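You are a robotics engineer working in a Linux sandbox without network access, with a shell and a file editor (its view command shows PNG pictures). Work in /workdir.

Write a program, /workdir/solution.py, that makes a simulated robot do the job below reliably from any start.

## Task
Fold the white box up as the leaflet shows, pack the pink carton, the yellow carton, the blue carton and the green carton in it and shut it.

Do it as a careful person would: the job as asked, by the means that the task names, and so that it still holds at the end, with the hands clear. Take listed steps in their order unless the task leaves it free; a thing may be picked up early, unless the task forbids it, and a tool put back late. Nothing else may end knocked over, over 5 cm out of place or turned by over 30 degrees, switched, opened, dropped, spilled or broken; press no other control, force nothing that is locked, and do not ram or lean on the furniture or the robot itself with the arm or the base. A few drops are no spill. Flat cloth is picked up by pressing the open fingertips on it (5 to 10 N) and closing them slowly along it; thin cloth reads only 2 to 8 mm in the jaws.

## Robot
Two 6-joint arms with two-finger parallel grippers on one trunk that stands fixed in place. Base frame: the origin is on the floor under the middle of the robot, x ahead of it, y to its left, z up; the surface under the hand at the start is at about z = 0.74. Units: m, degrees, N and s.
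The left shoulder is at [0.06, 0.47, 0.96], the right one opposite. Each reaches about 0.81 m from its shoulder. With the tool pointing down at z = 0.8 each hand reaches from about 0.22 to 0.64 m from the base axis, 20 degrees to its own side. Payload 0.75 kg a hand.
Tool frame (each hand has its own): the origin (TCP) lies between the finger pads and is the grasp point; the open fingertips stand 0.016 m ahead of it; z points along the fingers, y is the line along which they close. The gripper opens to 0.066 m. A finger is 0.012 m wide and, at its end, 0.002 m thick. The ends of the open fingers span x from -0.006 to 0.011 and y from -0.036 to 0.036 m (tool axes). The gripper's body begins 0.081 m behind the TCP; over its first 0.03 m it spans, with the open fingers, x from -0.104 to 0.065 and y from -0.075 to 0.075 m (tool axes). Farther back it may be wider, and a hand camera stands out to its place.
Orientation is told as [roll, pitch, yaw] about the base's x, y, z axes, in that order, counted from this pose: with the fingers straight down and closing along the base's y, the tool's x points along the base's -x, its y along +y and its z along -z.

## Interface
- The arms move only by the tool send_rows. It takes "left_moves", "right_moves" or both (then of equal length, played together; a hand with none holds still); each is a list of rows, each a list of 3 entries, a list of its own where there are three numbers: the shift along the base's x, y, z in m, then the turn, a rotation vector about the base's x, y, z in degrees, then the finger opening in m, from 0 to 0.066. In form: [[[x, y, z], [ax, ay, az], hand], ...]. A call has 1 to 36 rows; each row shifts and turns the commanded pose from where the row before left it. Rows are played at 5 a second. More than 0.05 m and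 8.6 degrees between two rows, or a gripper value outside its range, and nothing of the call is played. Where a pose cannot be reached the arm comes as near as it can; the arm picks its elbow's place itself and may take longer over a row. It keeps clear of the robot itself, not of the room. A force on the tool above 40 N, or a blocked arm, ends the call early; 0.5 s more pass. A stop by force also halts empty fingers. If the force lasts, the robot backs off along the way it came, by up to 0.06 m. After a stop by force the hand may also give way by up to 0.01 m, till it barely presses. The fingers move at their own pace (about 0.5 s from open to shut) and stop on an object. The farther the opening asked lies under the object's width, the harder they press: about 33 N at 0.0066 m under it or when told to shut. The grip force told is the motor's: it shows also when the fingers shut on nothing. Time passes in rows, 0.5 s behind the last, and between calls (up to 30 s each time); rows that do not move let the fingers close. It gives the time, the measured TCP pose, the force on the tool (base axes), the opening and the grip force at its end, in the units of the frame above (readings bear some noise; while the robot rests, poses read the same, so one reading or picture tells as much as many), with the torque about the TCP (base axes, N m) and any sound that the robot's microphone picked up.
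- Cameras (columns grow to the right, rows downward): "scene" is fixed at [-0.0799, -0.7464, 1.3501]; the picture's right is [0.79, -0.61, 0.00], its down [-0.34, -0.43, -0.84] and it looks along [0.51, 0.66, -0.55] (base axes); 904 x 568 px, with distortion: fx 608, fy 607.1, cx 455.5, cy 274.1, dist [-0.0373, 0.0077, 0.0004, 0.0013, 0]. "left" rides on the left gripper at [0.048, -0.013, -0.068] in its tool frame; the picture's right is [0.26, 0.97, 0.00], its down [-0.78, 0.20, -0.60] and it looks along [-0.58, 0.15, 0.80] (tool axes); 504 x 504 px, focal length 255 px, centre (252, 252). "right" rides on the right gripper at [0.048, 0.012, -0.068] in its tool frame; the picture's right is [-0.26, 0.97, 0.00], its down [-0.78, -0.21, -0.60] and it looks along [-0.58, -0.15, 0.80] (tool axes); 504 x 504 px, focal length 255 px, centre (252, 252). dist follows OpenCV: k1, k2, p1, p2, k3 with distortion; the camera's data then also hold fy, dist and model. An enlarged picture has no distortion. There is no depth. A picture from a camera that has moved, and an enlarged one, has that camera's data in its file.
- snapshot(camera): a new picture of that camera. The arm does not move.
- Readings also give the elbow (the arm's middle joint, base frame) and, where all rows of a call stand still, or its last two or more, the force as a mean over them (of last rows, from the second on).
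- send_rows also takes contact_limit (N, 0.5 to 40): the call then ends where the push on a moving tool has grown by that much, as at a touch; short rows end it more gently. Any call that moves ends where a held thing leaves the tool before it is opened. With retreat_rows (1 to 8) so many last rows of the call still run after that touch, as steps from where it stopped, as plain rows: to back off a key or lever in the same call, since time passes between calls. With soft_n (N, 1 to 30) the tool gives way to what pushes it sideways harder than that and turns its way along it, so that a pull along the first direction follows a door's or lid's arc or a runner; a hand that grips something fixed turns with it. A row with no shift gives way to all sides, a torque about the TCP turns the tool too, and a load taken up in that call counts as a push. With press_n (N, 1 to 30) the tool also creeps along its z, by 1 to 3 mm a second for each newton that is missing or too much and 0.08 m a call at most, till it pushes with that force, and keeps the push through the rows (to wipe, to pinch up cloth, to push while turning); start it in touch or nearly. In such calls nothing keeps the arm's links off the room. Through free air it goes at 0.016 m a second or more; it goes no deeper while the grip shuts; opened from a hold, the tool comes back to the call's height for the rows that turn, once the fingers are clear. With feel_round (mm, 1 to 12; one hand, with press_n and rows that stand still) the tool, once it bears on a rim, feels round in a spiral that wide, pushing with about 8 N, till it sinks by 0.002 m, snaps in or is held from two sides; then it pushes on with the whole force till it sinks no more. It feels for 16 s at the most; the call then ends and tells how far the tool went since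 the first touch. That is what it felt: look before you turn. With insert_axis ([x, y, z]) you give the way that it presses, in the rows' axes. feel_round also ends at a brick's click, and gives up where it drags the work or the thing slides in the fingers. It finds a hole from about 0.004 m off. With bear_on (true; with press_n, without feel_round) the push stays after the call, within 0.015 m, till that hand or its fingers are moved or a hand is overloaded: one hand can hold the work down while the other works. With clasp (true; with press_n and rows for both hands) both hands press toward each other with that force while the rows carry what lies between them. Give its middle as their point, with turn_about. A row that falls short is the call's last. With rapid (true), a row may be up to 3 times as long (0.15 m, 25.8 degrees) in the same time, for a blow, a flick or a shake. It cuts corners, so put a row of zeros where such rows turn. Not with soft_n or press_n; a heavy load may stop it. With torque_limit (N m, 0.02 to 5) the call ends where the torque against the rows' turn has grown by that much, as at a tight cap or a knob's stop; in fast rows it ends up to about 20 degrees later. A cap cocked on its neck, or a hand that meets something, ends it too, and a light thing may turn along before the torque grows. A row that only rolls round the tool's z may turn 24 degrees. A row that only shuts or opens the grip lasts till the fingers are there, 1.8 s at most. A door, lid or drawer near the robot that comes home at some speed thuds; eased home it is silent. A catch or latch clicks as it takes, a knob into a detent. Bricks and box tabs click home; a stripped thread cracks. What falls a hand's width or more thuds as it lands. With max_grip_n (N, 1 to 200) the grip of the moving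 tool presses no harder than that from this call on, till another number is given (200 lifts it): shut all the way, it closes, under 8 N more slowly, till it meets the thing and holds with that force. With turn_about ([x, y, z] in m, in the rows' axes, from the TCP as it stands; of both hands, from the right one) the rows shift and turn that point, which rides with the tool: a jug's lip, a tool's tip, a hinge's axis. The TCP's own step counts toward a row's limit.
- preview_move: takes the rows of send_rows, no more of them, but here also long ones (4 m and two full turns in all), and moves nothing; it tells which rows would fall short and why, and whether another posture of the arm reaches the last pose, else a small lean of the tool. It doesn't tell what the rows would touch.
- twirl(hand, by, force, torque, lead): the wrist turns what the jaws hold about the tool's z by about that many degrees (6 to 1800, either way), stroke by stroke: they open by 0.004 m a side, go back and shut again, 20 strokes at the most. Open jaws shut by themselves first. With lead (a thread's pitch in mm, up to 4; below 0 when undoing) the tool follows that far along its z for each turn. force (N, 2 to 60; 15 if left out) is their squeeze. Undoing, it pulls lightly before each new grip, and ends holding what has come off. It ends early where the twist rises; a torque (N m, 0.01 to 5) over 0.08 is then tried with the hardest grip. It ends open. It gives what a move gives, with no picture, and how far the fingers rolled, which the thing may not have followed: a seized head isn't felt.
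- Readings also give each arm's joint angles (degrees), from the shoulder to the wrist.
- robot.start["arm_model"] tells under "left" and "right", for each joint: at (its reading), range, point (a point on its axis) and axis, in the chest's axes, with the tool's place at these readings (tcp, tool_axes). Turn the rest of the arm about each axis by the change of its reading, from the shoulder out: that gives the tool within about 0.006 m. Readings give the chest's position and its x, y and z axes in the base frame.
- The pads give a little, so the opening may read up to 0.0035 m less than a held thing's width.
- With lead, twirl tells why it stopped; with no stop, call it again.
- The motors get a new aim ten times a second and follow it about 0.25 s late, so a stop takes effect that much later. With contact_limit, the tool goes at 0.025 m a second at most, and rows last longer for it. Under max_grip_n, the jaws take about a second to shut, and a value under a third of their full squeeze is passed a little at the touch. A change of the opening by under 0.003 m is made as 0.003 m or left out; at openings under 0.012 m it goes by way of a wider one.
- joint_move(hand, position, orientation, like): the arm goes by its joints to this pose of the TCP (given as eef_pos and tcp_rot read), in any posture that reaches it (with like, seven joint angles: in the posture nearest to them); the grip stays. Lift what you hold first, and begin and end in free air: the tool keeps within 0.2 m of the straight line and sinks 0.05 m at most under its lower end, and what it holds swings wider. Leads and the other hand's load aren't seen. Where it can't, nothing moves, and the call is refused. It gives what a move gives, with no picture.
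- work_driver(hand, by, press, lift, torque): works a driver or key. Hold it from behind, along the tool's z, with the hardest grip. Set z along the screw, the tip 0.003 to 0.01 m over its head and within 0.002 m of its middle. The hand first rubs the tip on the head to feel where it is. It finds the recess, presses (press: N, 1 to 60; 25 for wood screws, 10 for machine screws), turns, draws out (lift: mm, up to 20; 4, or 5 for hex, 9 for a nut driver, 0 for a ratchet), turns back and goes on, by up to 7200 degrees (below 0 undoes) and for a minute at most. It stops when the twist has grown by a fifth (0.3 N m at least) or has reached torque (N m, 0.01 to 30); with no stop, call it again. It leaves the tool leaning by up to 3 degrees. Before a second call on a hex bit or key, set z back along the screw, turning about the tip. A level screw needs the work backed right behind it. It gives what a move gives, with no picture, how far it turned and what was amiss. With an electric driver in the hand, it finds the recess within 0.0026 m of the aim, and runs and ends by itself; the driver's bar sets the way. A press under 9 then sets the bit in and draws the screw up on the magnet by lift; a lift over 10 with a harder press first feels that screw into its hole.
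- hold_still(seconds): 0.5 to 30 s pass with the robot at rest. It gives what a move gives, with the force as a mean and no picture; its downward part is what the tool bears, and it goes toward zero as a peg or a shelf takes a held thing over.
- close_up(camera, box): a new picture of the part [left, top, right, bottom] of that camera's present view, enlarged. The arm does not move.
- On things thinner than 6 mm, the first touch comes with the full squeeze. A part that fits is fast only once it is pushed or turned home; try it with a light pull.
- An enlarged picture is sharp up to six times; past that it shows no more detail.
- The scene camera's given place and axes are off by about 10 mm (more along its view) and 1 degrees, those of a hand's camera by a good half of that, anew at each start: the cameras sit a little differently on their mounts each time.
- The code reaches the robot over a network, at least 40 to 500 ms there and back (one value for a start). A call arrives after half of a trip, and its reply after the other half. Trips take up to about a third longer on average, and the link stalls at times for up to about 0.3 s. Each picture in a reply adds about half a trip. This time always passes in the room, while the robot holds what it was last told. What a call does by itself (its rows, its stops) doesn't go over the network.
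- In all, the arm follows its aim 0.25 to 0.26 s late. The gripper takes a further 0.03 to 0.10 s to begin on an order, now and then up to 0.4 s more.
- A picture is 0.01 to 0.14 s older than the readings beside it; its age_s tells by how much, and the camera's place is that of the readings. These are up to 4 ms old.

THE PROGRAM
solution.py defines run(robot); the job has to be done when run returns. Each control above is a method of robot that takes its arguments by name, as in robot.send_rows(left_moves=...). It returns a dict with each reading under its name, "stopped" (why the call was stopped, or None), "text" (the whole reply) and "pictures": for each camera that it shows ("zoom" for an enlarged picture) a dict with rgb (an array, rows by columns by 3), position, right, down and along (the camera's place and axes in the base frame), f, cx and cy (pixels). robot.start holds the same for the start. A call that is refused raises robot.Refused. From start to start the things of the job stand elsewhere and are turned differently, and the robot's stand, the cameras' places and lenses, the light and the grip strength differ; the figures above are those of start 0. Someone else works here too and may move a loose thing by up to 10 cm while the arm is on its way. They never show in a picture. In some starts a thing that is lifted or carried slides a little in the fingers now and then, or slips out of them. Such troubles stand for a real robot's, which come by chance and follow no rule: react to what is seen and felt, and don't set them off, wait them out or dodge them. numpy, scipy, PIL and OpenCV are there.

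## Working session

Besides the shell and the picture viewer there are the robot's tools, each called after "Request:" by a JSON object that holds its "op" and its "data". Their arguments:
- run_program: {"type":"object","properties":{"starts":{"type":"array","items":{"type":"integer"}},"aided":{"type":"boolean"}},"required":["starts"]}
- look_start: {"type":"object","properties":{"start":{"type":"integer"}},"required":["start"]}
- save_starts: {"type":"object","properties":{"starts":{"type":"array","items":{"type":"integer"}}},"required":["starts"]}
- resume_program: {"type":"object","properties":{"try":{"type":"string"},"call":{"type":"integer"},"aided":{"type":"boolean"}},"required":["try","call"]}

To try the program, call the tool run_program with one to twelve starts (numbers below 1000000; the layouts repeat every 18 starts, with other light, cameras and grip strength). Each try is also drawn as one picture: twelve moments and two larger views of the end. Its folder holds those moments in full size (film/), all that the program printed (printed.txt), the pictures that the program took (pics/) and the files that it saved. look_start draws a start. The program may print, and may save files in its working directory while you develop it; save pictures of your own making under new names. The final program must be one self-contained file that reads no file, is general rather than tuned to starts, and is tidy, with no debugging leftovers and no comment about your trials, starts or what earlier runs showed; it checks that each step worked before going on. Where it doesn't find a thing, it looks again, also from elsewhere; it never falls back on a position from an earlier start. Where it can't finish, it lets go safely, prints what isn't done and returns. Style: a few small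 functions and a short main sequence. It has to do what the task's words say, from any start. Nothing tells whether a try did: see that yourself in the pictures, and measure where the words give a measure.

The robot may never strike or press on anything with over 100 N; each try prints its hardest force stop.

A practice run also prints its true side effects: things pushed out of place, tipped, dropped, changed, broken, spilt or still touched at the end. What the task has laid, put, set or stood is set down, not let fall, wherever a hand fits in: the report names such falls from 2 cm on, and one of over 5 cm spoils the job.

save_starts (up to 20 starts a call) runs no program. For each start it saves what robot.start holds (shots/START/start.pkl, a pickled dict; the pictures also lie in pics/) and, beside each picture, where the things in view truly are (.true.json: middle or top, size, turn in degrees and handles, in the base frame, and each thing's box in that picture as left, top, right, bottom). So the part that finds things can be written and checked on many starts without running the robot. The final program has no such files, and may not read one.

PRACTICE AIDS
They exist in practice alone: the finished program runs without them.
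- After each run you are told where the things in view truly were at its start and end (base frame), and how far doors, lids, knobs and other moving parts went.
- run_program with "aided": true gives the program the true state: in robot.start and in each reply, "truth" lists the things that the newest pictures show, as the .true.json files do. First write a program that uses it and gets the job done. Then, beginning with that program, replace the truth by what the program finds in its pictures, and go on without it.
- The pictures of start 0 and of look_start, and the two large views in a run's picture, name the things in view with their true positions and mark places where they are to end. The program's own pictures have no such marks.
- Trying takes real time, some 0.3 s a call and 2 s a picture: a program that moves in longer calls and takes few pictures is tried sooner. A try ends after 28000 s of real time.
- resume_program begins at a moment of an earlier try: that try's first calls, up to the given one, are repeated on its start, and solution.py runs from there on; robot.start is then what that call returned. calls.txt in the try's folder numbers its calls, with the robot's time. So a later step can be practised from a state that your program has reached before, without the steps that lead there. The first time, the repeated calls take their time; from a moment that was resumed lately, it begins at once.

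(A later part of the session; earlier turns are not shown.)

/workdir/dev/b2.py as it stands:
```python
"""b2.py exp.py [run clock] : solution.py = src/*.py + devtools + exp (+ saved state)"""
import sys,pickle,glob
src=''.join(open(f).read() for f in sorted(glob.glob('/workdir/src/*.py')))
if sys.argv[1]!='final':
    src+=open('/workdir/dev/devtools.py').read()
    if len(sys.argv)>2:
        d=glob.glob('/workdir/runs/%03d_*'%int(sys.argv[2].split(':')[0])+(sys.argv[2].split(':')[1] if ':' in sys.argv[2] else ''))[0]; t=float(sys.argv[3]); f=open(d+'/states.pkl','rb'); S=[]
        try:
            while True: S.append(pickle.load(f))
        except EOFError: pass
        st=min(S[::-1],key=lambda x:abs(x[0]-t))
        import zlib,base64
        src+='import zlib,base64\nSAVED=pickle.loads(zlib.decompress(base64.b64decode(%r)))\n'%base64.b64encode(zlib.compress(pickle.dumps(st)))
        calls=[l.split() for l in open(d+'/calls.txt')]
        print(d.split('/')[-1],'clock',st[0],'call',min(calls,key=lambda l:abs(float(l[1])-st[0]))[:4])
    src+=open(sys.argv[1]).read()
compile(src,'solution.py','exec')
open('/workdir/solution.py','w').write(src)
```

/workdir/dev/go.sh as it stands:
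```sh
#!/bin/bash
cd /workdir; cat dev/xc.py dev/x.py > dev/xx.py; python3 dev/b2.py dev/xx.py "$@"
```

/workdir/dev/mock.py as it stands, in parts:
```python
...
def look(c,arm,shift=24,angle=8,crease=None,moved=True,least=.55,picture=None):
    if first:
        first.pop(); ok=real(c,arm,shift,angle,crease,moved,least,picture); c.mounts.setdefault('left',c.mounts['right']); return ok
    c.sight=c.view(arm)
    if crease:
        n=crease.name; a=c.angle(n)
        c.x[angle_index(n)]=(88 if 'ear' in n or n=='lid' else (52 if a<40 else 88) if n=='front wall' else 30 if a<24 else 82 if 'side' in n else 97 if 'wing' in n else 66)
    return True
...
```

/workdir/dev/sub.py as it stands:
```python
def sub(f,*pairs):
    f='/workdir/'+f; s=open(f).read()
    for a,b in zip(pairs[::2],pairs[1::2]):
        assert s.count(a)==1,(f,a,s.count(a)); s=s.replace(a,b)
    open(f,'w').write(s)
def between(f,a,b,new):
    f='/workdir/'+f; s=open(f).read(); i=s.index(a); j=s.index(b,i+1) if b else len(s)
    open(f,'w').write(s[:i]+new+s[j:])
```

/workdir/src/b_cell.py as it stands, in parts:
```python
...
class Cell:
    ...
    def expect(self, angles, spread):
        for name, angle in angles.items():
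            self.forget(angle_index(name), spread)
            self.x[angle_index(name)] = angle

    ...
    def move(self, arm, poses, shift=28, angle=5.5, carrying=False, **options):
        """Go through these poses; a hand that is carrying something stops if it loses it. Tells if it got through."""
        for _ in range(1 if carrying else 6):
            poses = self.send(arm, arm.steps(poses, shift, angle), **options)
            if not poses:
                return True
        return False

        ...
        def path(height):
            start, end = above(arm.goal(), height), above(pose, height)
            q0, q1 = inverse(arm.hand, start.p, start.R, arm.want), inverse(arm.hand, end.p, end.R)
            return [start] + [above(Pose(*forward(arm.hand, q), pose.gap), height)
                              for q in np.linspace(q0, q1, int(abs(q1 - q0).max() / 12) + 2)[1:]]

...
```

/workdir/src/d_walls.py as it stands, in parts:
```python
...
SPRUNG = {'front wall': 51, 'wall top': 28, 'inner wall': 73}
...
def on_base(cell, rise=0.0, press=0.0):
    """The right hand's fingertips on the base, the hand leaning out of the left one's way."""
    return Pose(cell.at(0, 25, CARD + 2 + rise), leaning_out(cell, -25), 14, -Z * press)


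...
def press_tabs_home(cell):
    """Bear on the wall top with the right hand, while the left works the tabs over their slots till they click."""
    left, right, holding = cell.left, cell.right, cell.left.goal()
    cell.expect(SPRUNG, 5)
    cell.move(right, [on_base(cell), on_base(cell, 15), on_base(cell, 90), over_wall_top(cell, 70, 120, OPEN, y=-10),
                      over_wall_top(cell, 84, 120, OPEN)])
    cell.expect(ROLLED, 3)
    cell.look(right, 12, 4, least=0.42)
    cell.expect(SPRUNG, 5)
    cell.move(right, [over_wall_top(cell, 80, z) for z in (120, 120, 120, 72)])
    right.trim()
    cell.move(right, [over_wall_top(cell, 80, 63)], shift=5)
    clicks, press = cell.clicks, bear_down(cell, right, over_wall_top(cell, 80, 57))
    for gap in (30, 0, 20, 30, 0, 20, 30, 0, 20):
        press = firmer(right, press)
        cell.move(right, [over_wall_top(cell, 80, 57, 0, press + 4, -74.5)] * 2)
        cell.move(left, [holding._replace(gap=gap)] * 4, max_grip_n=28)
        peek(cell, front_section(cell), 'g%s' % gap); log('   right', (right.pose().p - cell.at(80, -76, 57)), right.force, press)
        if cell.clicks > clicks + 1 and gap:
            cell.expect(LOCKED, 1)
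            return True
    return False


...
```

```bash
cd /workdir && python3 - <<'E'
import sys; sys.path.insert(0,'dev')
from sub import *
sub('src/d_walls.py',"""    cell.expect(SPRUNG, 5)
    cell.move(right, [on_base(cell), on_base(cell, 15)""","""    cell.move(right, [on_base(cell), on_base(cell, 15)""")
E
sed -n '/RAISE_FRONT/,$p' /tmp/mock/3/log.txt | cut -c1-150 | head -20; grep -n "front\|def \|click" dev/mock.py | head -30
```

```text
RAISE_FRONT_WALL t338 
SLIDE_BOX t338 [ 390. -170.  180.] -> [350. -90. 180.] 
lift   t370 o [37.3 84.8] i [35.3 84.7] l -0 F [ 0  0 24] g 2/0 
f87    t379 o [-2.5 52.5] i [-36.6 109. ] l 59 F [ 0  0 24] g 66/0 
second t401 o [336.9 214.3] i [286.2 214.5] l 0 F [ 0  0 24] g 66/0 
   right 70 [ 0.  0. 24.]
FOLD_FLAP t405 left lid wing
P14    t414 222 -1 o [42.9 -6.4] i [-23.   -2.1] l 3.8 F [ 0  0 24] g 66.0/0
peel   t418   o [ 7.7 33.6] i [-27.9  -0.3] l -43.6 F [ 0  0 24] g 49.2/0
P14    t433 222 -1 o [39.6 -6.2] i [-26.2  -2.1] l 3.6 F [ 0  0 24] g 66.0/0
sw178/161/19 t440   o [-24.7   3.9] i [-30.9  -2.1] l -43.5 F [ 0  0 24] g 8.6/0
FOLD_FLAP t449 right lid wing
SLIDE_BOX t449 [350. -90. 180.] -> [360. -90. 188.] 
P14    t465 222 1 o [51.9 -3.1] i [-14.1  -0.9] l 1.9 F [ 0  0 24] g 66.0/0
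peel   t469   o [21.3 32.4] i [-10.1   0.5] l -45.5 F [ 0  0 24] g 44.8/0
P14    t482 222 1 o [48.6 -2.7] i [-17.3  -0.4] l 2.0 F [ 0  0 24] g 66.0/0
sw195/161/19 t487   o [-5.5  1.3] i [-10.6  -0.5] l -19.5 F [ 0  0 24] g 5.4/0
FOLD_FLAP t496 lid flap
P14    t503 0 -1 o [47.5 -5.3] i [-18.4  -2.2] l 2.7 F [ 0  0 24] g 66.0/0
peel   t507   o [18.9 32.6] i [-14.1  -0.6] l -45.2 F [ 0  0 24] g 46.9/0
8:    def __init__(s):
11:    def reply(s,text=''):
18:    def hold_still(s,seconds): assert .5<=seconds<=30; s.t+=seconds; return s.reply()
19:    def send_rows(s,left_moves=None,right_moves=None,**k):
26:        s.t+=.7; return s.reply('click click' if k.get('max_grip_n')==28 else '')
27:    def snapshot(s,camera): return {'pictures':START['pictures']}
28:    def close_up(s,camera,box): return {'pictures':START['pictures']}
30:def look(c,arm,shift=24,angle=8,crease=None,moved=True,least=.55,picture=None):
36:        c.x[angle_index(n)]=(88 if 'ear' in n or n=='lid' else (52 if a<40 else 88) if n=='front wall' else 30 if a<24 else 82 if 'side' in n else 97 if 'wing' in n else 66)
40:def find_footprints(c,v):
45:def see_carton(cell,view,colour):
```

```bash
cd /workdir && sed -n 30,39p dev/mock.py | cut -c1-120 && sed -i "s/    if crease:/    if crease and arm.hand=='right':/" dev/mock.py && dev/go.sh; export OMP_NUM_THREADS=1 OPENBLAS_NUM_THREADS=1; timeout 300 python3 dev/mock.py 3 2>&1 | tail -3; grep -E "PRINT|FRONT|SHUT" /tmp/mock/3/log.txt | head
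```

```text
def look(c,arm,shift=24,angle=8,crease=None,moved=True,least=.55,picture=None):
    if first:
        first.pop(); ok=real(c,arm,shift,angle,crease,moved,least,picture); c.mounts.setdefault('left',c.mounts['right']
    c.sight=c.view(arm)
    if crease:
        n=crease.name; a=c.angle(n)
        c.x[angle_index(n)]=(88 if 'ear' in n or n=='lid' else (52 if a<40 else 88) if n=='front wall' else 30 if a<24 e
    return True
Cell.look=look
FOOT=[640,500,545,610,600,650,570,488,600,490,492,510,595,585,505,550,660,600][int(sys.argv[1])]
calls 339 sim 795.7000000000336 real 31.110761880874634
RAISE_FRONT_WALL t338 
LOCK_FRONT_WALL t390 
SHUT_LID t696 
```

Request:
{"op": "run_program", "data": {"starts": [24,29,18,30,23,25], "aided": true}}

```text
start 24: the program ran to its end; ended at 1420 s after 747 calls; force stops 0; side effects: none; picture: runs/084_start24/film.png
truly, at the start (base frame, m): white box middle [0.382, -0.172, 0.741], turned 167.0 degrees; pink carton middle [0.387, 0.116, 0.76], turned 9.0 degrees; white box inside top [0.382, -0.173, 0.743], turned 167.0 degrees; yellow carton middle [0.431, 0.188, 0.76], turned -1.0 degrees; blue carton middle [0.376, 0.252, 0.76], turned 2.0 degrees; green carton middle [0.42, 0.324, 0.76], turned 12.0 degrees; order board middle [0.404, 0.21, 0.744], turned 5.0 degrees; white box right front ear middle [0.287, -0.039, 0.741], turned to -0.0 degrees (shut 90.0, open 0.0); white box right side middle [0.262, -0.144, 0.741], turned to 0.0 degrees (shut 90.0, open 0.0); white box front wall middle [0.407, -0.066, 0.741], turned to -0.0 degrees (shut 90.0, open 0.0); white box wall top middle [0.413, -0.037, 0.741], turned to -0.0 degrees (shut 90.0, open 0.0); white box inner wall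 middle [0.42, -0.008, 0.741], turned to -0.0 degrees (shut 90.0, open 0.0); white box right back ear middle [0.238, -0.249, 0.741], turned to 0.0 degrees (shut 90.0, open 0.0); white box left front ear middle [0.526, -0.095, 0.741], turned to -0.0 degrees (shut 90.0, open 0.0); white box back wall middle [0.358, -0.277, 0.741], turned to -0.0 degrees (shut 90.0, open 0.0); white box left side middle [0.502, -0.199, 0.741], turned to 0.0 degrees (shut 90.0, open 0.0)
truly, at the end (base frame, m): white box middle [0.335, -0.112, 0.741], turned -179.0 degrees; pink carton middle [0.374, -0.147, 0.754], turned -89.0 degrees; white box inside top [0.335, -0.113, 0.743], turned -179.0 degrees; yellow carton middle [0.292, -0.148, 0.754], turned -90.0 degrees; blue carton middle [0.376, -0.084, 0.754], turned -89.0 degrees; green carton middle [0.295, -0.083, 0.754], turned -89.0 degrees; order board middle [0.404, 0.21, 0.744], turned 5.0 degrees; white box back wall middle [0.336, -0.193, 0.768], turned to 90.0 degrees (shut 90.0, open 0.0); white box right back ear middle [0.268, -0.191, 0.768], turned to 89.6 degrees (shut 90.0, open 0.0); white box lid middle [0.335, -0.117, 0.792], turned to 91.9 degrees (shut 90.0, open 0.0); white box right lid wing middle [0.244, -0.115, 0.772], turned to 93.9 degrees (shut 90.0, open 0.0); white box wall top middle [0.334, -0.033, 0.794], turned to 91.0 degrees (shut 90.0, open 0.0); white box right side middle [0.238, -0.113, 0.768], turned to 89.4 degrees (shut 90.0, open 0.0); white box front wall middle [0.334, -0.03, 0.768], turned to 89.5 degrees (shut 90.0, open 0.0); white box left side middle [0.431, -0.11, 0.768], turned to 89.4 degrees (shut 90.0, open 0.0); white box inner wall middle [0.334, -0.037, 0.768], turned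 to 88.2 degrees (shut 90.0, open 0.0)
truly, parts that move: white box right front ear turns from 90 (shut) to 0 (open) degrees: -0 at the start, -6.6 to 154.6 on the way, 89.6 at the end; white box right side turns from 90 (shut) to 0 (open) degrees: 0 at the start, 0 to 137.8 on the way, 89.4 at the end; white box front wall turns from 90 (shut) to 0 (open) degrees: -0 at the start, -2.6 to 90.5 on the way, 89.5 at the end; white box wall top turns from 90 (shut) to 0 (open) degrees: -0 at the start, -0.1 to 91.8 on the way, 91 at the end; white box inner wall turns from 90 (shut) to 0 (open) degrees: -0 at the start, -0 to 125.1 on the way, 88.2 at the end; white box right back ear turns from 90 (shut) to 0 (open) degrees: 0 at the start, -6.6 to 156.1 on the way, 89.6 at the end; white box left front ear turns from 90 (shut) to 0 (open) degrees: -0 at the start, -9.4 to 151.7 on the way, 90.4 at the end; white box back wall turns from 90 (shut) to 0 (open) degrees: -0 at the start, -1.1 to 90.3 on the way, 90 at the end

start 29: the program ran to its end; ended at 1648 s after 746 calls; force stops 0; side effects: none; picture: runs/084_start29/film.png
truly, at the start (base frame, m): white box middle [0.324, -0.144, 0.741], turned -169.0 degrees; pink carton middle [0.306, 0.193, 0.76], turned -84.0 degrees; white box inside top [0.324, -0.146, 0.743], turned -169.0 degrees; yellow carton middle [0.376, 0.146, 0.76], turned -94.0 degrees; blue carton middle [0.442, 0.198, 0.76], turned -91.0 degrees; green carton middle [0.512, 0.15, 0.76], turned -81.0 degrees; white box front wall middle [0.303, -0.038, 0.741], turned to -0.0 degrees (shut 90.0, open 0.0); order board middle [0.399, 0.171, 0.744], turned -88.0 degrees; white box wall top middle [0.297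, -0.008, 0.741], turned to -0.0 degrees (shut 90.0, open 0.0); white box left side middle [0.444, -0.12, 0.741], turned to 0.0 degrees (shut 90.0, open 0.0); white box left front ear middle [0.423, -0.015, 0.741], turned to -0.0 degrees (shut 90.0, open 0.0); white box inner wall middle [0.291, 0.02, 0.741], turned to -0.0 degrees (shut 90.0, open 0.0); white box back wall middle [0.345, -0.25, 0.741], turned to -0.0 degrees (shut 90.0, open 0.0); white box right side middle [0.203, -0.168, 0.741], turned to 0.0 degrees (shut 90.0, open 0.0); white box left back ear middle [0.465, -0.226, 0.741], turned to 0.0 degrees (shut 90.0, open 0.0); box leaflet middle [0.616, -0.176, 0.873], turned -84.0 degrees
truly, at the end (base frame, m): white box middle [0.333, -0.111, 0.741], turned -179.0 degrees; pink carton middle [0.373, -0.148, 0.754], turned 91.0 degrees; white box inside top [0.333, -0.113, 0.743], turned -179.0 degrees; yellow carton middle [0.292, -0.149, 0.754], turned 91.0 degrees; blue carton middle [0.371, -0.083, 0.754], turned 91.0 degrees; green carton middle [0.289, -0.084, 0.754], turned -89.0 degrees; order board middle [0.399, 0.171, 0.744], turned -88.0 degrees; white box back wall middle [0.334, -0.193, 0.768], turned to 89.6 degrees (shut 90.0, open 0.0); white box right back ear middle [0.267, -0.191, 0.768], turned to 89.6 degrees (shut 90.0, open 0.0); white box left back ear middle [0.402, -0.188, 0.768], turned to 89.6 degrees (shut 90.0, open 0.0); white box lid middle [0.333, -0.116, 0.791], turned to 92.7 degrees (shut 90.0, open 0.0); white box right lid wing middle [0.244, -0.115, 0.771], turned to 98.1 degrees (shut 90.0, open 0.0); white box right side middle [0.236, -0.113, 0.768], turned to 89.5 degrees (shut 90.0, open 0.0); white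 box wall top middle [0.332, -0.033, 0.795], turned to 90.3 degrees (shut 90.0, open 0.0); white box left side middle [0.43, -0.11, 0.768], turned to 89.5 degrees (shut 90.0, open 0.0); white box front wall middle [0.332, -0.029, 0.768], turned to 89.5 degrees (shut 90.0, open 0.0)
truly, parts that move: white box front wall turns from 90 (shut) to 0 (open) degrees: -0 at the start, -1.4 to 92.6 on the way, 89.5 at the end; white box wall top turns from 90 (shut) to 0 (open) degrees: -0 at the start, -0.2 to 90.9 on the way, 90.3 at the end; white box left side turns from 90 (shut) to 0 (open) degrees: 0 at the start, 0 to 138.7 on the way, 89.5 at the end; white box left front ear turns from 90 (shut) to 0 (open) degrees: -0 at the start, -8.3 to 155.3 on the way, 89.6 at the end; white box inner wall turns from 90 (shut) to 0 (open) degrees: -0 at the start, -0 to 123.2 on the way, 88.9 at the end; white box back wall turns from 90 (shut) to 0 (open) degrees: -0 at the start, -1.5 to 90.5 on the way, 89.6 at the end; white box right side turns from 90 (shut) to 0 (open) degrees: 0 at the start, 0 to 140.9 on the way, 89.5 at the end; white box left back ear turns from 90 (shut) to 0 (open) degrees: 0 at the start, -8.3 to 153.2 on the way, 89.6 at the end
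Trying again: the right hand cannot get where it is needed.
Trying again: the inner wall does not roll in.
Trying again: the inner wall does not roll in.

start 18: the program ran to its end; ended at 1462 s after 762 calls; force stops 0; side effects: none; picture: runs/084_start18/film.png
truly, at the start (base frame, m): white box middle [0.432, -0.2, 0.741], turned 156.0 degrees; pink carton middle [0.404, 0.241, 0.76], turned -72.0 degrees; white box inside top [0.431, -0.201, 0.743], turned 156.0 degrees; yellow carton middle [0.482, 0.21, 0.76], turned -82.0 degrees; blue carton middle [0.535, 0.275, 0.76], turned -79.0 degrees; green carton middle [0.614, 0.244, 0.76], turned -69.0 degrees; white box right front ear middle [0.364, -0.051, 0.741], turned to -0.0 degrees (shut 90.0, open 0.0); white box right side middle [0.32, -0.149, 0.741], turned to 0.0 degrees (shut 90.0, open 0.0); white box front wall middle [0.477, -0.101, 0.741], turned to -0.0 degrees (shut 90.0, open 0.0); white box wall top middle [0.489, -0.074, 0.741], turned to -0.0 degrees (shut 90.0, open 0.0); white box inner wall middle [0.501, -0.047, 0.741], turned to -0.0 degrees (shut 90.0, open 0.0); order board middle [0.499, 0.24, 0.744], turned -76.0 degrees; white box right back ear middle [0.275, -0.247, 0.741], turned to 0.0 degrees (shut 90.0, open 0.0); white box back wall middle [0.387, -0.298, 0.741], turned to -0.0 degrees (shut 90.0, open 0.0); white box left front ear middle [0.588, -0.153, 0.741], turned to -0.0 degrees (shut 90.0, open 0.0); white box left side middle [0.544, -0.251, 0.741], turned to -0.0 degrees (shut 90.0, open 0.0)
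truly, at the end (base frame, m): white box middle [0.377, -0.136, 0.741], turned 174.0 degrees; pink carton middle [0.412, -0.177, 0.754], turned 84.0 degrees; white box inside top [0.377, -0.138, 0.743], turned 174.0 degrees; yellow carton middle [0.332, -0.164, 0.754], turned 84.0 degrees; blue carton middle [0.419, -0.111, 0.754], turned 83.0 degrees; green carton middle [0.341, -0.103, 0.754], turned -97.0 degrees; white box back wall middle [0.368, -0.218, 0.768], turned to 89.3 degrees (shut 90.0, open 0.0); white box right back ear middle [0.301, -0.207, 0.768], turned to 89.7 degrees (shut 90.0, open 0.0); order board middle [0.499, 0.24, 0.744], turned -76.0 degrees; white box lid middle [0.376, -0.142, 0.791], turned to 93.1 degrees (shut 90.0, open 0.0); white box right side middle [0.281, -0.126, 0.768], turned to 89.6 degrees (shut 90.0, open 0.0); white box left side middle [0.473, -0.147, 0.768], turned to 89.5 degrees (shut 90.0, open 0.0); white box wall top middle [0.385, -0.058, 0.794], turned to 90.7 degrees (shut 90.0, open 0.0); white box front wall middle [0.386, -0.055, 0.768], turned to 89.5 degrees (shut 90.0, open 0.0); white box inner wall middle [0.385, -0.062, 0.768], turned to 88.6 degrees (shut 90.0, open 0.0)
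truly, parts that move: white box right front ear turns from 90 (shut) to 0 (open) degrees: -0 at the start, -10.4 to 154.1 on the way, 89.6 at the end; white box right side turns from 90 (shut) to 0 (open) degrees: 0 at the start, 0 to 139.7 on the way, 89.6 at the end; white box front wall turns from 90 (shut) to 0 (open) degrees: -0 at the start, -1.5 to 92.8 on the way, 89.5 at the end; white box wall top turns from 90 (shut) to 0 (open) degrees: -0 at the start, -0.1 to 91.1 on the way, 90.7 at the end; white box inner wall turns from 90 (shut) to 0 (open) degrees: -0 at the start, -0 to 122.9 on the way, 88.6 at the end; white box right back ear turns from 90 (shut) to 0 (open) degrees: 0 at the start, -10.4 to 156.8 on the way, 89.7 at the end; white box back wall turns from 90 (shut) to 0 (open) degrees: -0 at the start, -1.5 to 90.5 on the way, 89.3 at the end; white box left front ear turns from 90 (shut) to 0 (open) degrees: -0 at the start, -6.5 to 152.7 on the way, 89.6 at the end
Trying again: the box is not where it was.
Trying again: the right hand cannot get where it is needed.
Trying again: the right hand cannot get where it is needed.
Trying again: the right hand cannot get where it is needed.

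start 30: the program ran to its end; ended at 1331 s after 667 calls; force stops 1, the hardest at 40 N; side effects: none; picture: runs/084_start30/film.png
truly, at the start (base frame, m): white box middle [0.391, -0.272, 0.741], turned -170.0 degrees; pink carton middle [0.608, 0.053, 0.76], turned 94.0 degrees; white box inside top [0.391, -0.274, 0.743], turned -170.0 degrees; yellow carton middle [0.54, 0.103, 0.76], turned 84.0 degrees; blue carton middle [0.472, 0.053, 0.76], turned 87.0 degrees; green carton middle [0.404, 0.103, 0.76], turned 97.0 degrees; order board middle [0.516, 0.078, 0.744], turned 90.0 degrees; white box inner wall middle [0.361, -0.107, 0.741], turned to -0.0 degrees (shut 90.0, open 0.0); white box front wall middle [0.372, -0.166, 0.741], turned to -0.0 degrees (shut 90.0, open 0.0); white box wall top middle [0.366, -0.136, 0.741], turned to -0.0 degrees (shut 90.0, open 0.0); white box right front ear middle [0.251, -0.188, 0.741], turned to -0.0 degrees (shut 90.0, open 0.0); white box right side middle [0.27, -0.294, 0.741], turned to 0.0 degrees (shut 90.0, open 0.0); white box left front ear middle [0.493, -0.144, 0.741], turned to -0.0 degrees (shut 90.0, open 0.0); white box left side middle [0.512, -0.25, 0.741], turned to 0.0 degrees (shut 90.0, open 0.0); white box back wall middle [0.411, -0.379, 0.741], turned to -0.0 degrees (shut 90.0, open 0.0); white box right back ear middle [0.289, -0.4, 0.741], turned to 0.0 degrees (shut 90.0, open 0.0)
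truly, at the end (base frame, m): white box middle [0.348, -0.132, 0.741], turned 180.0 degrees; pink carton middle [0.387, -0.17, 0.754], turned 82.0 degrees; white box inside top [0.348, -0.134, 0.743], turned 180.0 degrees; yellow carton middle [0.305, -0.167, 0.754], turned 89.0 degrees; blue carton middle [0.387, -0.103, 0.754], turned 90.0 degrees; green carton middle [0.307, -0.101, 0.754], turned -91.0 degrees; white box back wall middle [0.347, -0.214, 0.768], turned to 89.2 degrees (shut 90.0, open 0.0); white box right back ear middle [0.28, -0.211, 0.768], turned to 89.6 degrees (shut 90.0, open 0.0); white box left back ear middle [0.415, -0.211, 0.768], turned to 89.6 degrees (shut 90.0, open 0.0); white box lid middle [0.348, -0.138, 0.791], turned to 93.2 degrees (shut 90.0, open 0.0); white box right lid wing middle [0.257, -0.135, 0.771], turned to 93.2 degrees (shut 90.0, open 0.0); white box right side middle [0.251, -0.132, 0.768], turned to 89.5 degrees (shut 90.0, open 0.0); white box left side middle [0.444, -0.133, 0.768], turned to 89.5 degrees (shut 90.0, open 0.0); order board middle [0.516, 0.078, 0.744], turned 90.0 degrees; white box wall top middle [0.348, -0.054, 0.794], turned to 91.1 degrees (shut 90.0, open 0.0); white box front wall middle [0.348, -0.051, 0.768], turned to 89.5 degrees (shut 90.0, open 0.0)
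truly, parts that move: white box inner wall turns from 90 (shut) to 0 (open) degrees: -0 at the start, -0 to 122.2 on the way, 88.1 at the end; white box front wall turns from 90 (shut) to 0 (open) degrees: -0 at the start, -2.1 to 90.5 on the way, 89.5 at the end; white box wall top turns from 90 (shut) to 0 (open) degrees: -0 at the start, -0.1 to 91.6 on the way, 91.1 at the end; white box right front ear turns from 90 (shut) to 0 (open) degrees: -0 at the start, -6.3 to 154.9 on the way, 89.8 at the end; white box right side turns from 90 (shut) to 0 (open) degrees: 0 at the start, 0 to 137.7 on the way, 89.5 at the end; white box left front ear turns from 90 (shut) to 0 (open) degrees: -0 at the start, -4.6 to 151.3 on the way, 89.6 at the end; white box left side turns from 90 (shut) to 0 (open) degrees: 0 at the start, 0 to 136.8 on the way, 89.5 at the end; white box back wall turns from 90 (shut) to 0 (open) degrees: -0 at the start, -1 to 89.2 on the way, 89.2 at the end
Trying again: the right hand cannot get where it is needed.

start 23: the program ran to its end; ended at 1651 s after 858 calls; force stops 0; side effects: none; picture: runs/084_start23/film.png
truly, at the start (base frame, m): white box middle [0.459, -0.268, 0.741], turned 19.0 degrees; pink carton middle [0.532, 0.088, 0.76], turned -11.0 degrees; white box inside top [0.458, -0.266, 0.743], turned 19.0 degrees; yellow carton middle [0.597, 0.141, 0.76], turned -21.0 degrees; blue carton middle [0.566, 0.22, 0.76], turned -18.0 degrees; green carton middle [0.632, 0.273, 0.76], turned -8.0 degrees; white box lid flap middle [0.356, 0.024, 0.741], turned to 0.0 degrees (shut 90.0, open 0.0); order board middle [0.579, 0.171, 0.744], turned -15.0 degrees; white box left back ear middle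 [0.307, -0.207, 0.741], turned to 0.0 degrees (shut 90.0, open 0.0); white box left lid wing middle [0.281, -0.103, 0.741], turned to 0.0 degrees (shut 90.0, open 0.0); white box back wall middle [0.423, -0.166, 0.741], turned to -0.0 degrees (shut 90.0, open 0.0); white box lid middle [0.389, -0.069, 0.741], turned to 0.0 degrees (shut 90.0, open 0.0); white box right lid wing middle [0.494, -0.028, 0.741], turned to 0.0 degrees (shut 90.0, open 0.0); white box left side middle [0.343, -0.309, 0.741], turned to 0.0 degrees (shut 90.0, open 0.0); white box right back ear middle [0.539, -0.126, 0.741], turned to 0.0 degrees (shut 90.0, open 0.0); white box left front ear middle [0.379, -0.41, 0.741], turned to -0.0 degrees (shut 90.0, open 0.0)
truly, at the end (base frame, m): white box middle [0.369, -0.123, 0.741], turned 174.0 degrees; pink carton middle [0.405, -0.162, 0.754], turned -97.0 degrees; white box inside top [0.369, -0.125, 0.743], turned 174.0 degrees; yellow carton middle [0.325, -0.15, 0.754], turned -96.0 degrees; blue carton middle [0.41, -0.093, 0.754], turned -95.0 degrees; green carton middle [0.332, -0.088, 0.754], turned -97.0 degrees; white box back wall middle [0.361, -0.204, 0.768], turned to 89.8 degrees (shut 90.0, open 0.0); white box right back ear middle [0.294, -0.194, 0.768], turned to 89.6 degrees (shut 90.0, open 0.0); white box left back ear middle [0.428, -0.208, 0.768], turned to 89.6 degrees (shut 90.0, open 0.0); white box lid middle [0.369, -0.128, 0.791], turned to 92.5 degrees (shut 90.0, open 0.0); white box right lid wing middle [0.279, -0.116, 0.771], turned to 93.3 degrees (shut 90.0, open 0.0); white box right side middle [0.273, -0.113, 0.768], turned to 89.5 degrees (shut 90.0, open 0.0); white box left side middle [0.466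, -0.133, 0.768], turned to 89.5 degrees (shut 90.0, open 0.0); order board middle [0.58, 0.171, 0.744], turned -14.0 degrees; white box wall top middle [0.378, -0.045, 0.794], turned to 91.2 degrees (shut 90.0, open 0.0); white box front wall middle [0.378, -0.042, 0.768], turned to 89.5 degrees (shut 90.0, open 0.0)
truly, parts that move: white box lid flap turns from 90 (shut) to 0 (open) degrees: 0 at the start, 0 to 128.2 on the way, 87.6 at the end; white box left back ear turns from 90 (shut) to 0 (open) degrees: 0 at the start, -5.2 to 152.8 on the way, 89.6 at the end; white box left lid wing turns from 90 (shut) to 0 (open) degrees: 0 at the start, 0 to 171.9 on the way, 99.7 at the end; white box back wall turns from 90 (shut) to 0 (open) degrees: -0 at the start, -0.9 to 89.9 on the way, 89.8 at the end; white box lid turns from 90 (shut) to 0 (open) degrees: 0 at the start, -0.7 to 92.5 on the way, 92.5 at the end; white box right lid wing turns from 90 (shut) to 0 (open) degrees: 0 at the start, 0 to 161 on the way, 93.3 at the end; white box left side turns from 90 (shut) to 0 (open) degrees: 0 at the start, 0 to 137.2 on the way, 89.5 at the end; white box right back ear turns from 90 (shut) to 0 (open) degrees: 0 at the start, -12.8 to 156.1 on the way, 89.6 at the end
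Trying again: the right hand cannot get where it is needed.
Trying again: the yellow carton is not to be seen.
Trying again: the yellow carton is not to be seen.

start 25: the program ran to its end; ended at 1377 s after 639 calls; force stops 0; side effects: none; picture: runs/084_start25/film.png
truly, at the start (base frame, m): white box middle [0.288, -0.178, 0.741], turned -165.0 degrees; pink carton middle [0.294, 0.178, 0.76], turned -41.0 degrees; white box inside top [0.289, -0.18, 0.743], turned -165.0 degrees; yellow carton middle [0.377, 0.19, 0.76], turned -51.0 degrees; blue carton middle [0.391, 0.274, 0.76], turned -48.0 degrees; green carton middle [0.474, 0.286, 0.76], turned -38.0 degrees; white box left front ear middle [0.379, -0.042, 0.741], turned to -0.0 degrees (shut 90.0, open 0.0); white box front wall middle [0.26, -0.073, 0.741], turned to -0.0 degrees (shut 90.0, open 0.0); white box left side middle [0.407, -0.146, 0.741], turned to 0.0 degrees (shut 90.0, open 0.0); white box wall top middle [0.253, -0.044, 0.741], turned to -0.0 degrees (shut 90.0, open 0.0); white box inner wall middle [0.245, -0.016, 0.741], turned to -0.0 degrees (shut 90.0, open 0.0); order board middle [0.377, 0.225, 0.744], turned -45.0 degrees; white box left back ear middle [0.435, -0.25, 0.741], turned to 0.0 degrees (shut 90.0, open 0.0); white box back wall middle [0.316, -0.282, 0.741], turned to -0.0 degrees (shut 90.0, open 0.0); white box right side middle [0.169, -0.21, 0.741], turned to 0.0 degrees (shut 90.0, open 0.0); box leaflet middle [0.582, -0.233, 0.873], turned -90.0 degrees
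truly, at the end (base frame, m): white box middle [0.329, -0.113, 0.741], turned 180.0 degrees; pink carton middle [0.367, -0.15, 0.754], turned -91.0 degrees; white box inside top [0.329, -0.114, 0.743], turned 180.0 degrees; yellow carton middle [0.29, -0.154, 0.754], turned -90.0 degrees; blue carton middle [0.37, -0.081, 0.754], turned -91.0 degrees; green carton middle [0.289, -0.088, 0.754], turned -91.0 degrees; order board middle [0.377, 0.225, 0.744], turned -45.0 degrees; white box back wall middle [0.328, -0.195, 0.768], turned to 88.0 degrees (shut 90.0, open 0.0); white box right back ear middle [0.261, -0.191, 0.768], turned to 89.5 degrees (shut 90.0, open 0.0); white box lid middle [0.329, -0.119, 0.791], turned to 94.4 degrees (shut 90.0, open 0.0); white box right lid wing middle [0.238, -0.117, 0.771], turned to 95.0 degrees (shut 90.0, open 0.0); white box right side middle [0.232, -0.112, 0.768], turned to 89.7 degrees (shut 90.0, open 0.0); white box wall top middle [0.329, -0.034, 0.794], turned to 92.8 degrees (shut 90.0, open 0.0); white box left side middle [0.425, -0.113, 0.768], turned to 89.6 degrees (shut 90.0, open 0.0); white box front wall middle [0.329, -0.031, 0.768], turned to 89.5 degrees (shut 90.0, open 0.0); box leaflet middle [0.625, -0.228, 0.873], turned -89.0 degrees
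truly, parts that move: white box left front ear turns from 90 (shut) to 0 (open) degrees: -0 at the start, -3.8 to 150.2 on the way, 89.6 at the end; white box front wall turns from 90 (shut) to 0 (open) degrees: -0 at the start, -3 to 92.2 on the way, 89.5 at the end; white box left side turns from 90 (shut) to 0 (open) degrees: 0 at the start, 0 to 136.5 on the way, 89.6 at the end; white box wall top turns from 90 (shut) to 0 (open) degrees: -0 at the start, -0.1 to 94.1 on the way, 92.8 at the end; white box inner wall turns from 90 (shut) to 0 (open) degrees: -0 at the start, -0 to 122.8 on the way, 86.4 at the end; white box left back ear turns from 90 (shut) to 0 (open) degrees: 0 at the start, -3.8 to 151.6 on the way, 89.5 at the end; white box back wall turns from 90 (shut) to 0 (open) degrees: -0 at the start, -1.1 to 88.2 on the way, 88 at the end; white box right side turns from 90 (shut) to 0 (open) degrees: 0 at the start, 0 to 141.3 on the way, 89.7 at the end
```

```bash
cd /workdir && cp -r src src_v6 && for s in 24 29 18 30 23 25; do echo "== $s"; grep -B2 -E "^PRINT" runs/084_start$s/log.txt | grep -vE "^--" | sed -E 's/\| true.*//' | cut -c1-200 | head -14; done; grep -E "NUDGE|TIGHT" runs/084_start25/log.txt | head -20
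```

```text
== 24
== 29
look60 r t790 ok 0.94/176 [308.7 -99.3 739.8 189.2] err [-0.3 -5.3] 0 | fw=90 wt=45 iw=125 ls=88 lfe=90 lbe=89 rs=88 rfe=90 rbe=90 
   STOP t793  ["row 5 (row 5: the arm would meet the robot's body; short by 0.003 m and 0.0 degrees)"] r [218.2 -35.3 816.2] [ 0.6 -0.4  1.7]
PRINT Trying again: the right hand cannot get where it is needed.
95/27  t853 o [ 3.8 54.4] i [-41.9  61.9] l 9 F [ 3  2 32] g 46/0 
95/27  t854 o [ 3.9 54.4] i [-41.8  61.9] l 9 F [ 2  2 33] g 46/0 
PRINT Trying again: the inner wall does not roll in.
94/27  t932 o [ 2.8 54.5] i [-42.5  62.3] l 10 F [ 3  2 30] g 46/0 
94/27  t933 o [ 2.9 54.4] i [-42.4  62.2] l 10 F [ 2  1 31] g 46/0 
PRINT Trying again: the inner wall does not roll in.
== 18
look16 r t82 ok 0.77/140 [ 421.5 -202.1  740.7  154.9] err [-5.5 -2.1] -0 | ls=-6 
look17 r t86 FAIL 0.38/91 [ 426.9 -203.2  740.6  155.1] err [-0.1 -3.2] 0 | ls=-5 
PRINT Trying again: the box is not where it was.
168/19 t745 o [1.9 4.2] i [-12.9   4. ] l -1 F [-4 -2  3] g 15/9 
   STOP t748  ['row 12 (row 12: the arm would meet the other arm; short by 0.003 m and 0.0 degrees)'] r [284.9  38.1 871.2] [-1.7 -3.6 -0.2]
PRINT Trying again: the right hand cannot get where it is needed.
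168/16 t801 o [-3.9  4.2] i [-17.6   4.2] l -0 F [-6 -4  7] g 14/2 fw=90.4 iw=121.2 lbe=87.6 lfe=89.9 ls=87.6 rbe=89.8 rfe=89.9 rs=87.6 wt=53.0 [380 -29 741] 173.0
   STOP t804  ['row 12 (row 12: the arm would meet the other arm; short by 0.004 m and 0.0 degrees)'] r [299.9  57.2 862. ] [-3.  -5.9  0. ]
PRINT Trying again: the right hand cannot get where it is needed.
168/14 t870 o [-0.8 15.3] i [-14.8  15.3] l -0 F [-4 -2  0] g 14/4 fw=90.4 iw=121.0 lbe=87.2 lfe=89.9 ls=87.6 rbe=89.5 rfe=89.9 rs=87.6 wt=51.1 [395 -10 741] 174.0
   STOP t873  ['row 12 (row 12: the arm would meet the other arm; short by 0.007 m and 0.0 degrees)'] r [316.4  74.4 874.2] [-1.5 -5.2 -0.1]
PRINT Trying again: the right hand cannot get where it is needed.
== 30
P20    t216 0 1 o [49.9  0.3] i [-15.8   3.2] l 2.5 F [ 0  1 24] g 65.8/0
   STOP t227 stopped in row 1 (right hand): the force on the tool passed its limit at 40 [] r [ 313.6 -290.7  747. ] [ 0.6  0.7 -0.6]
PRINT Trying again: the right hand cannot get where it is needed.
== 23
P34    t894 222 -1 o [48.3 -0.2] i [-17.1   2.7] l 2.5 F [-1  1 22] g 65.5/0
   STOP t898  ["row 13 (row 13: the arm can't take that pose from this posture; short by 0.003 m and 2.0 degrees)"] r [ 538.  -298.5  759.3] [ 6.3  0.9 17.9]
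PRINT Trying again: the right hand cannot get where it is needed.
carton yellow 55 Carton(centre=array([319.4, -79.8, 774.2]), yaw=np.float64(110.84001560334151), size=array([38, 22, 56]), misfit=np.float64(2.2549779816926576))
carton yellow -55 Carton(centre=array([321.1, -75.5, 774.2]), yaw=np.float64(85.81695635882889), size=array([38, 22, 56]), misfit=np.float64(3.174900132591048))
PRINT Trying again: the yellow carton is not to be seen.
carton yellow 55 Carton(centre=array([319. , -79.7, 774.2]), yaw=np.float64(109.97172508784377), size=array([38, 22, 56]), misfit=np.float64(2.1248781609722283))
carton yellow -55 Carton(centre=array([327.8, -89.4, 757.2]), yaw=np.float64(110.89434257348914), size=array([56, 38, 22]), misfit=np.float64(3.12908797265417))
PRINT Trying again: the yellow carton is not to be seen.
== 25
NUDGE [ 498. -242.] 0.5672664098579344 28
```

```bash
cd /workdir && for d in runs/084_start*; do grep -E -B1 "^(f87)" $d/log.txt | grep -v "^--" | sed -E 's/\b(lbe|lfe|ls|rbe|rfe|rs|bw|rlw|llw|l|lf)=[-0-9.]+ ?//g; s/\[ ?[0-9]+ +-?[0-9]+ +7[0-9]+\].*//' | sed "s#^#${d#runs/084_start} #" | cut -c1-170; done 2>/dev/null | head -50; for d in runs/084_start*; do sed -n '/SHUT_LID/,$p' $d/log.txt | grep -E "^raised" | cut -c60-150;  done
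```

```text
18 look64 l t676 FAIL 0.50/80 [348.9 -93.2 741.  181. ] err [-3.1 -4.2] -1 | fw=18 iw=67 | true fw=20.6 iw=60.3 wt=3.5
18 f87    t680 o [ 5.1 48.9] i [-30.  104.7] l 58 F [6 3 1] g 66/0 fw=84.3 iw=60.3 wt=3.5 
18 look69 l t717 FAIL 0.45/46 [356.7 -51.9 741.  172.9] err [-4.3 -2.9] -1 | fw=39 iw=63 | true fw=39.2 iw=60.3 wt=3.5
18 f87    t720 o [ 2.4 51.6] i [-32.5 107.6] l 58 F [3 2 0] g 66/0 fw=87.6 iw=60.3 wt=3.5 
18 look72 l t781 ok 0.64/46 [374.  -25.4 741.1 172.6] err [-6.   3.6] -0 | fw=63 wt=8 iw=81 | true fw=52.3 iw=71.4 wt=26.9
18 f87    t784 o [ 0.6 52.7] i [-34.1 108.9] l 58 F [3 3 1] g 66/0 fw=83.5 iw=71.4 wt=26.9 
18 look75 l t842 ok 0.61/46 [388.8 -10.2 741.  173.5] err [-5.2  0.8] -1 | fw=61 wt=9 iw=82 | true fw=52.2 iw=71.5 wt=29.1
18 f87    t845 o [ 1.8 51.1] i [-32.9 107.3] l 58 F [3 3 1] g 66/1 fw=85.2 iw=70.0 wt=28.4 
18 look80 l t924 ok 0.63/48 [407.7 -14.6 741.1 188.3] err [-6.3  2.4] -1 | fw=61 wt=10 iw=82 | true fw=52.1 iw=71.4 wt=28.1
18 f87    t927 o [ 3.  52.5] i [-31.8 108.6] l 58 F [3 2 1] g 66/0 fw=81.6 iw=71.0 wt=28.1 
23 look66 l t734 FAIL 0.57/57 [360.6 -97.9 740.1 187.8] err [ 0.6 -4.9] -1 | fw=14 iw=63 | true fw=21.0 iw=58.3 wt=2.8
23 f87    t738 o [ 3.9 50.6] i [-31.3 106.4] l 58 F [5 1 2] g 66/0 fw=85.5 iw=58.3 wt=2.8 
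23 look71 l t777 ok 0.59/54 [409.4 -75.2 740.3 202.6] err [ 0.4 -8.2] -1 | fw=41 iw=59 | true fw=41.6 iw=58.2 wt=2.8
23 f87    t781 o [ 5.2 51.1] i [-29.8 107. ] l 58 F [6 1 1] g 66/0 fw=85.2 iw=58.2 wt=2.8 
24 look60 l t672 FAIL 0.48/79 [ 320.  -156.5  741.4  197.8] err [ 8.  -1.5] -0 | fw=21 iw=63 | true fw=19.7 iw=58.4 wt=5.6
24 f87    t676 o [ 4.7 50.8] i [-30.5 106.8] l 58 F [5 2 2] g 66/0 fw=78.9 iw=58.4 wt=5.6 
24 look65 l t726 FAIL 0.33/50 [ 330.2 -101.4  741.3  196.7] err [7.2 0.6] -0 | fw=43 iw=62 | true fw=37.7 iw=56.9 wt=5.6
24 f87    t729 o [ 3.2 51.5] i [-31.5 107.8] l 58 F [5 1 2] g 66/0 fw=81.1 iw=56.9 wt=5.6 
25 look56 l t687 FAIL 0.47/54 [ 342.8 -101.4  739.5  180.3] err [4.8 0.6] 0 | fw=9 iw=68 | true fw=21.1 iw=62.5 wt=0.5
25 f87    t692 o [ 6.5 51.4] i [-28.3 107.3] l 58 F [5 2 2] g 66/0 fw=87.7 iw=62.5 wt=0.5 
25 look61 l t745 FAIL 0.46/50 [340.2 -70.2 739.5 180.5] err [4.2 0.8] 0 | fw=41 iw=63 | true fw=41.2 iw=62.5 wt=0.5
25 f87    t749 o [ 4.7 50.4] i [-30.2 106.3] l 58 F [4 2 1] g 66/0 fw=89.7 iw=62.5 wt=0.5 
29 look54 l t698 ok 0.62/103 [ 311.2 -139.   739.7  188.7] err [ 3.2 -2. ] -0 | fw=24 iw=61 | true fw=22.9 iw=60.8 wt=1.2
29 f87    t703 o [ 4.4 51.8] i [-30.6 107.8] l 58 F [4 1 1] g 66/0 fw=88.5 iw=60.8 wt=1.2 
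29 look59 l t759 ok 0.65/91 [310.8 -98.1 739.8 187.9] err [ 0.8 -1.1] -1 | fw=42 wt=-1 iw=59 | true fw=42.0 iw=57.7 wt=1.2
29 f87    t763 o [ 2.4 52.2] i [-32.6 108.2] l 58 F [4 1 1] g 66/0 fw=89.5 iw=57.7 wt=1.2 
29 look63 l t828 ok 0.67/53 [313.9 -77.7 739.8 184.9] err [ 2.9 -1.7] -1 | fw=51 wt=28 iw=72 | true fw=51.1 iw=72.3 wt=27.9
29 f87    t833 o [ 2.8 52.9] i [-32. 109.] l 58 F [4 1 0] g 66/0 fw=89.6 iw=72.3 wt=27.9 
29 look68 l t908 ok 0.63/49 [342.3 -76.6 739.8 187.8] err [ 1.3 -0.6] -0 | fw=54 wt=10 iw=83 | true fw=51.9 iw=72.2 wt=28.1
29 f87    t912 o [ 2.8 52.6] i [-32.  108.8] l 58 F [4 2 2] g 66/0 fw=87.8 iw=72.2 wt=28.1 
29 look71 l t966 ok 0.59/49 [342.7 -88.  739.8 187.7] err [  4.7 -12. ] -0 | fw=48 wt=1 iw=73 | true fw=52.2 iw=72.3 wt=28.1
29 f87    t970 o [ 9.6 48.5] i [-25.8 104.2] l 58 F [11  2  3] g 66/0 fw=92.1 iw=68.2 wt=26.8 
30 look54 l t633 FAIL 0.60/70 [ 299.8 -159.   740.   187.8] err [ 3.8 -0. ] -0 | fw=12 iw=69 | true fw=20.7 iw=62.5 wt=1.7
30 f87    t638 o [ 4.9 51.2] i [-29.9 107.4] l 58 F [4 1 0] g 66/0 fw=86.9 iw=62.5 wt=1.7 
30 look59 l t688 FAIL 0.49/58 [ 328.7 -118.6  739.9  195.5] err [ 3.7 -2.6] -0 | fw=42 iw=63 | true fw=42.9 iw=62.4 wt=1.7
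30 f87    t693 o [ 3.2 50.6] i [-31.6 106.7] l 58 F [5 1 1] g 66/0 fw=88.4 iw=62.4 wt=1.7 
  1] g 0/17 bw=82.8 fw=90.4 iw=88.5 lbe=89.1 llw=99.7 l=10.3 lf=68.0 rlw=98.0 rs=89.4 wt=90
  1] g 0/22 bw=82.8 fw=90.1 iw=88.0 lbe=89.1 llw=100.4 l=10.3 lf=71.1 rlw=94.1 rs=89.4 wt=9
  1] g 0/24 bw=82.9 fw=90.1 iw=88.2 lbe=89.1 llw=100.6 l=10.3 lf=67.8 rlw=94.9 rs=89.4 wt=9
  1] g 0/25 bw=83.0 fw=90.3 iw=86.4 lbe=89.2 llw=99.6 l=10.2 lf=67.6 rlw=96.1 rs=89.7 wt=92
  0] g 0/19 bw=83.1 fw=90.4 lbe=89.1 llw=99.2 l=10.1 lf=68.1 rbe=89.3 rlw=99.1 rs=89.4 wt=9
  0] g 0/18 bw=83.2 fw=90.5 iw=88.0 lbe=89.1 llw=97.5 l=10.2 lf=72.6 rlw=94.1 rs=89.4 wt=91
```

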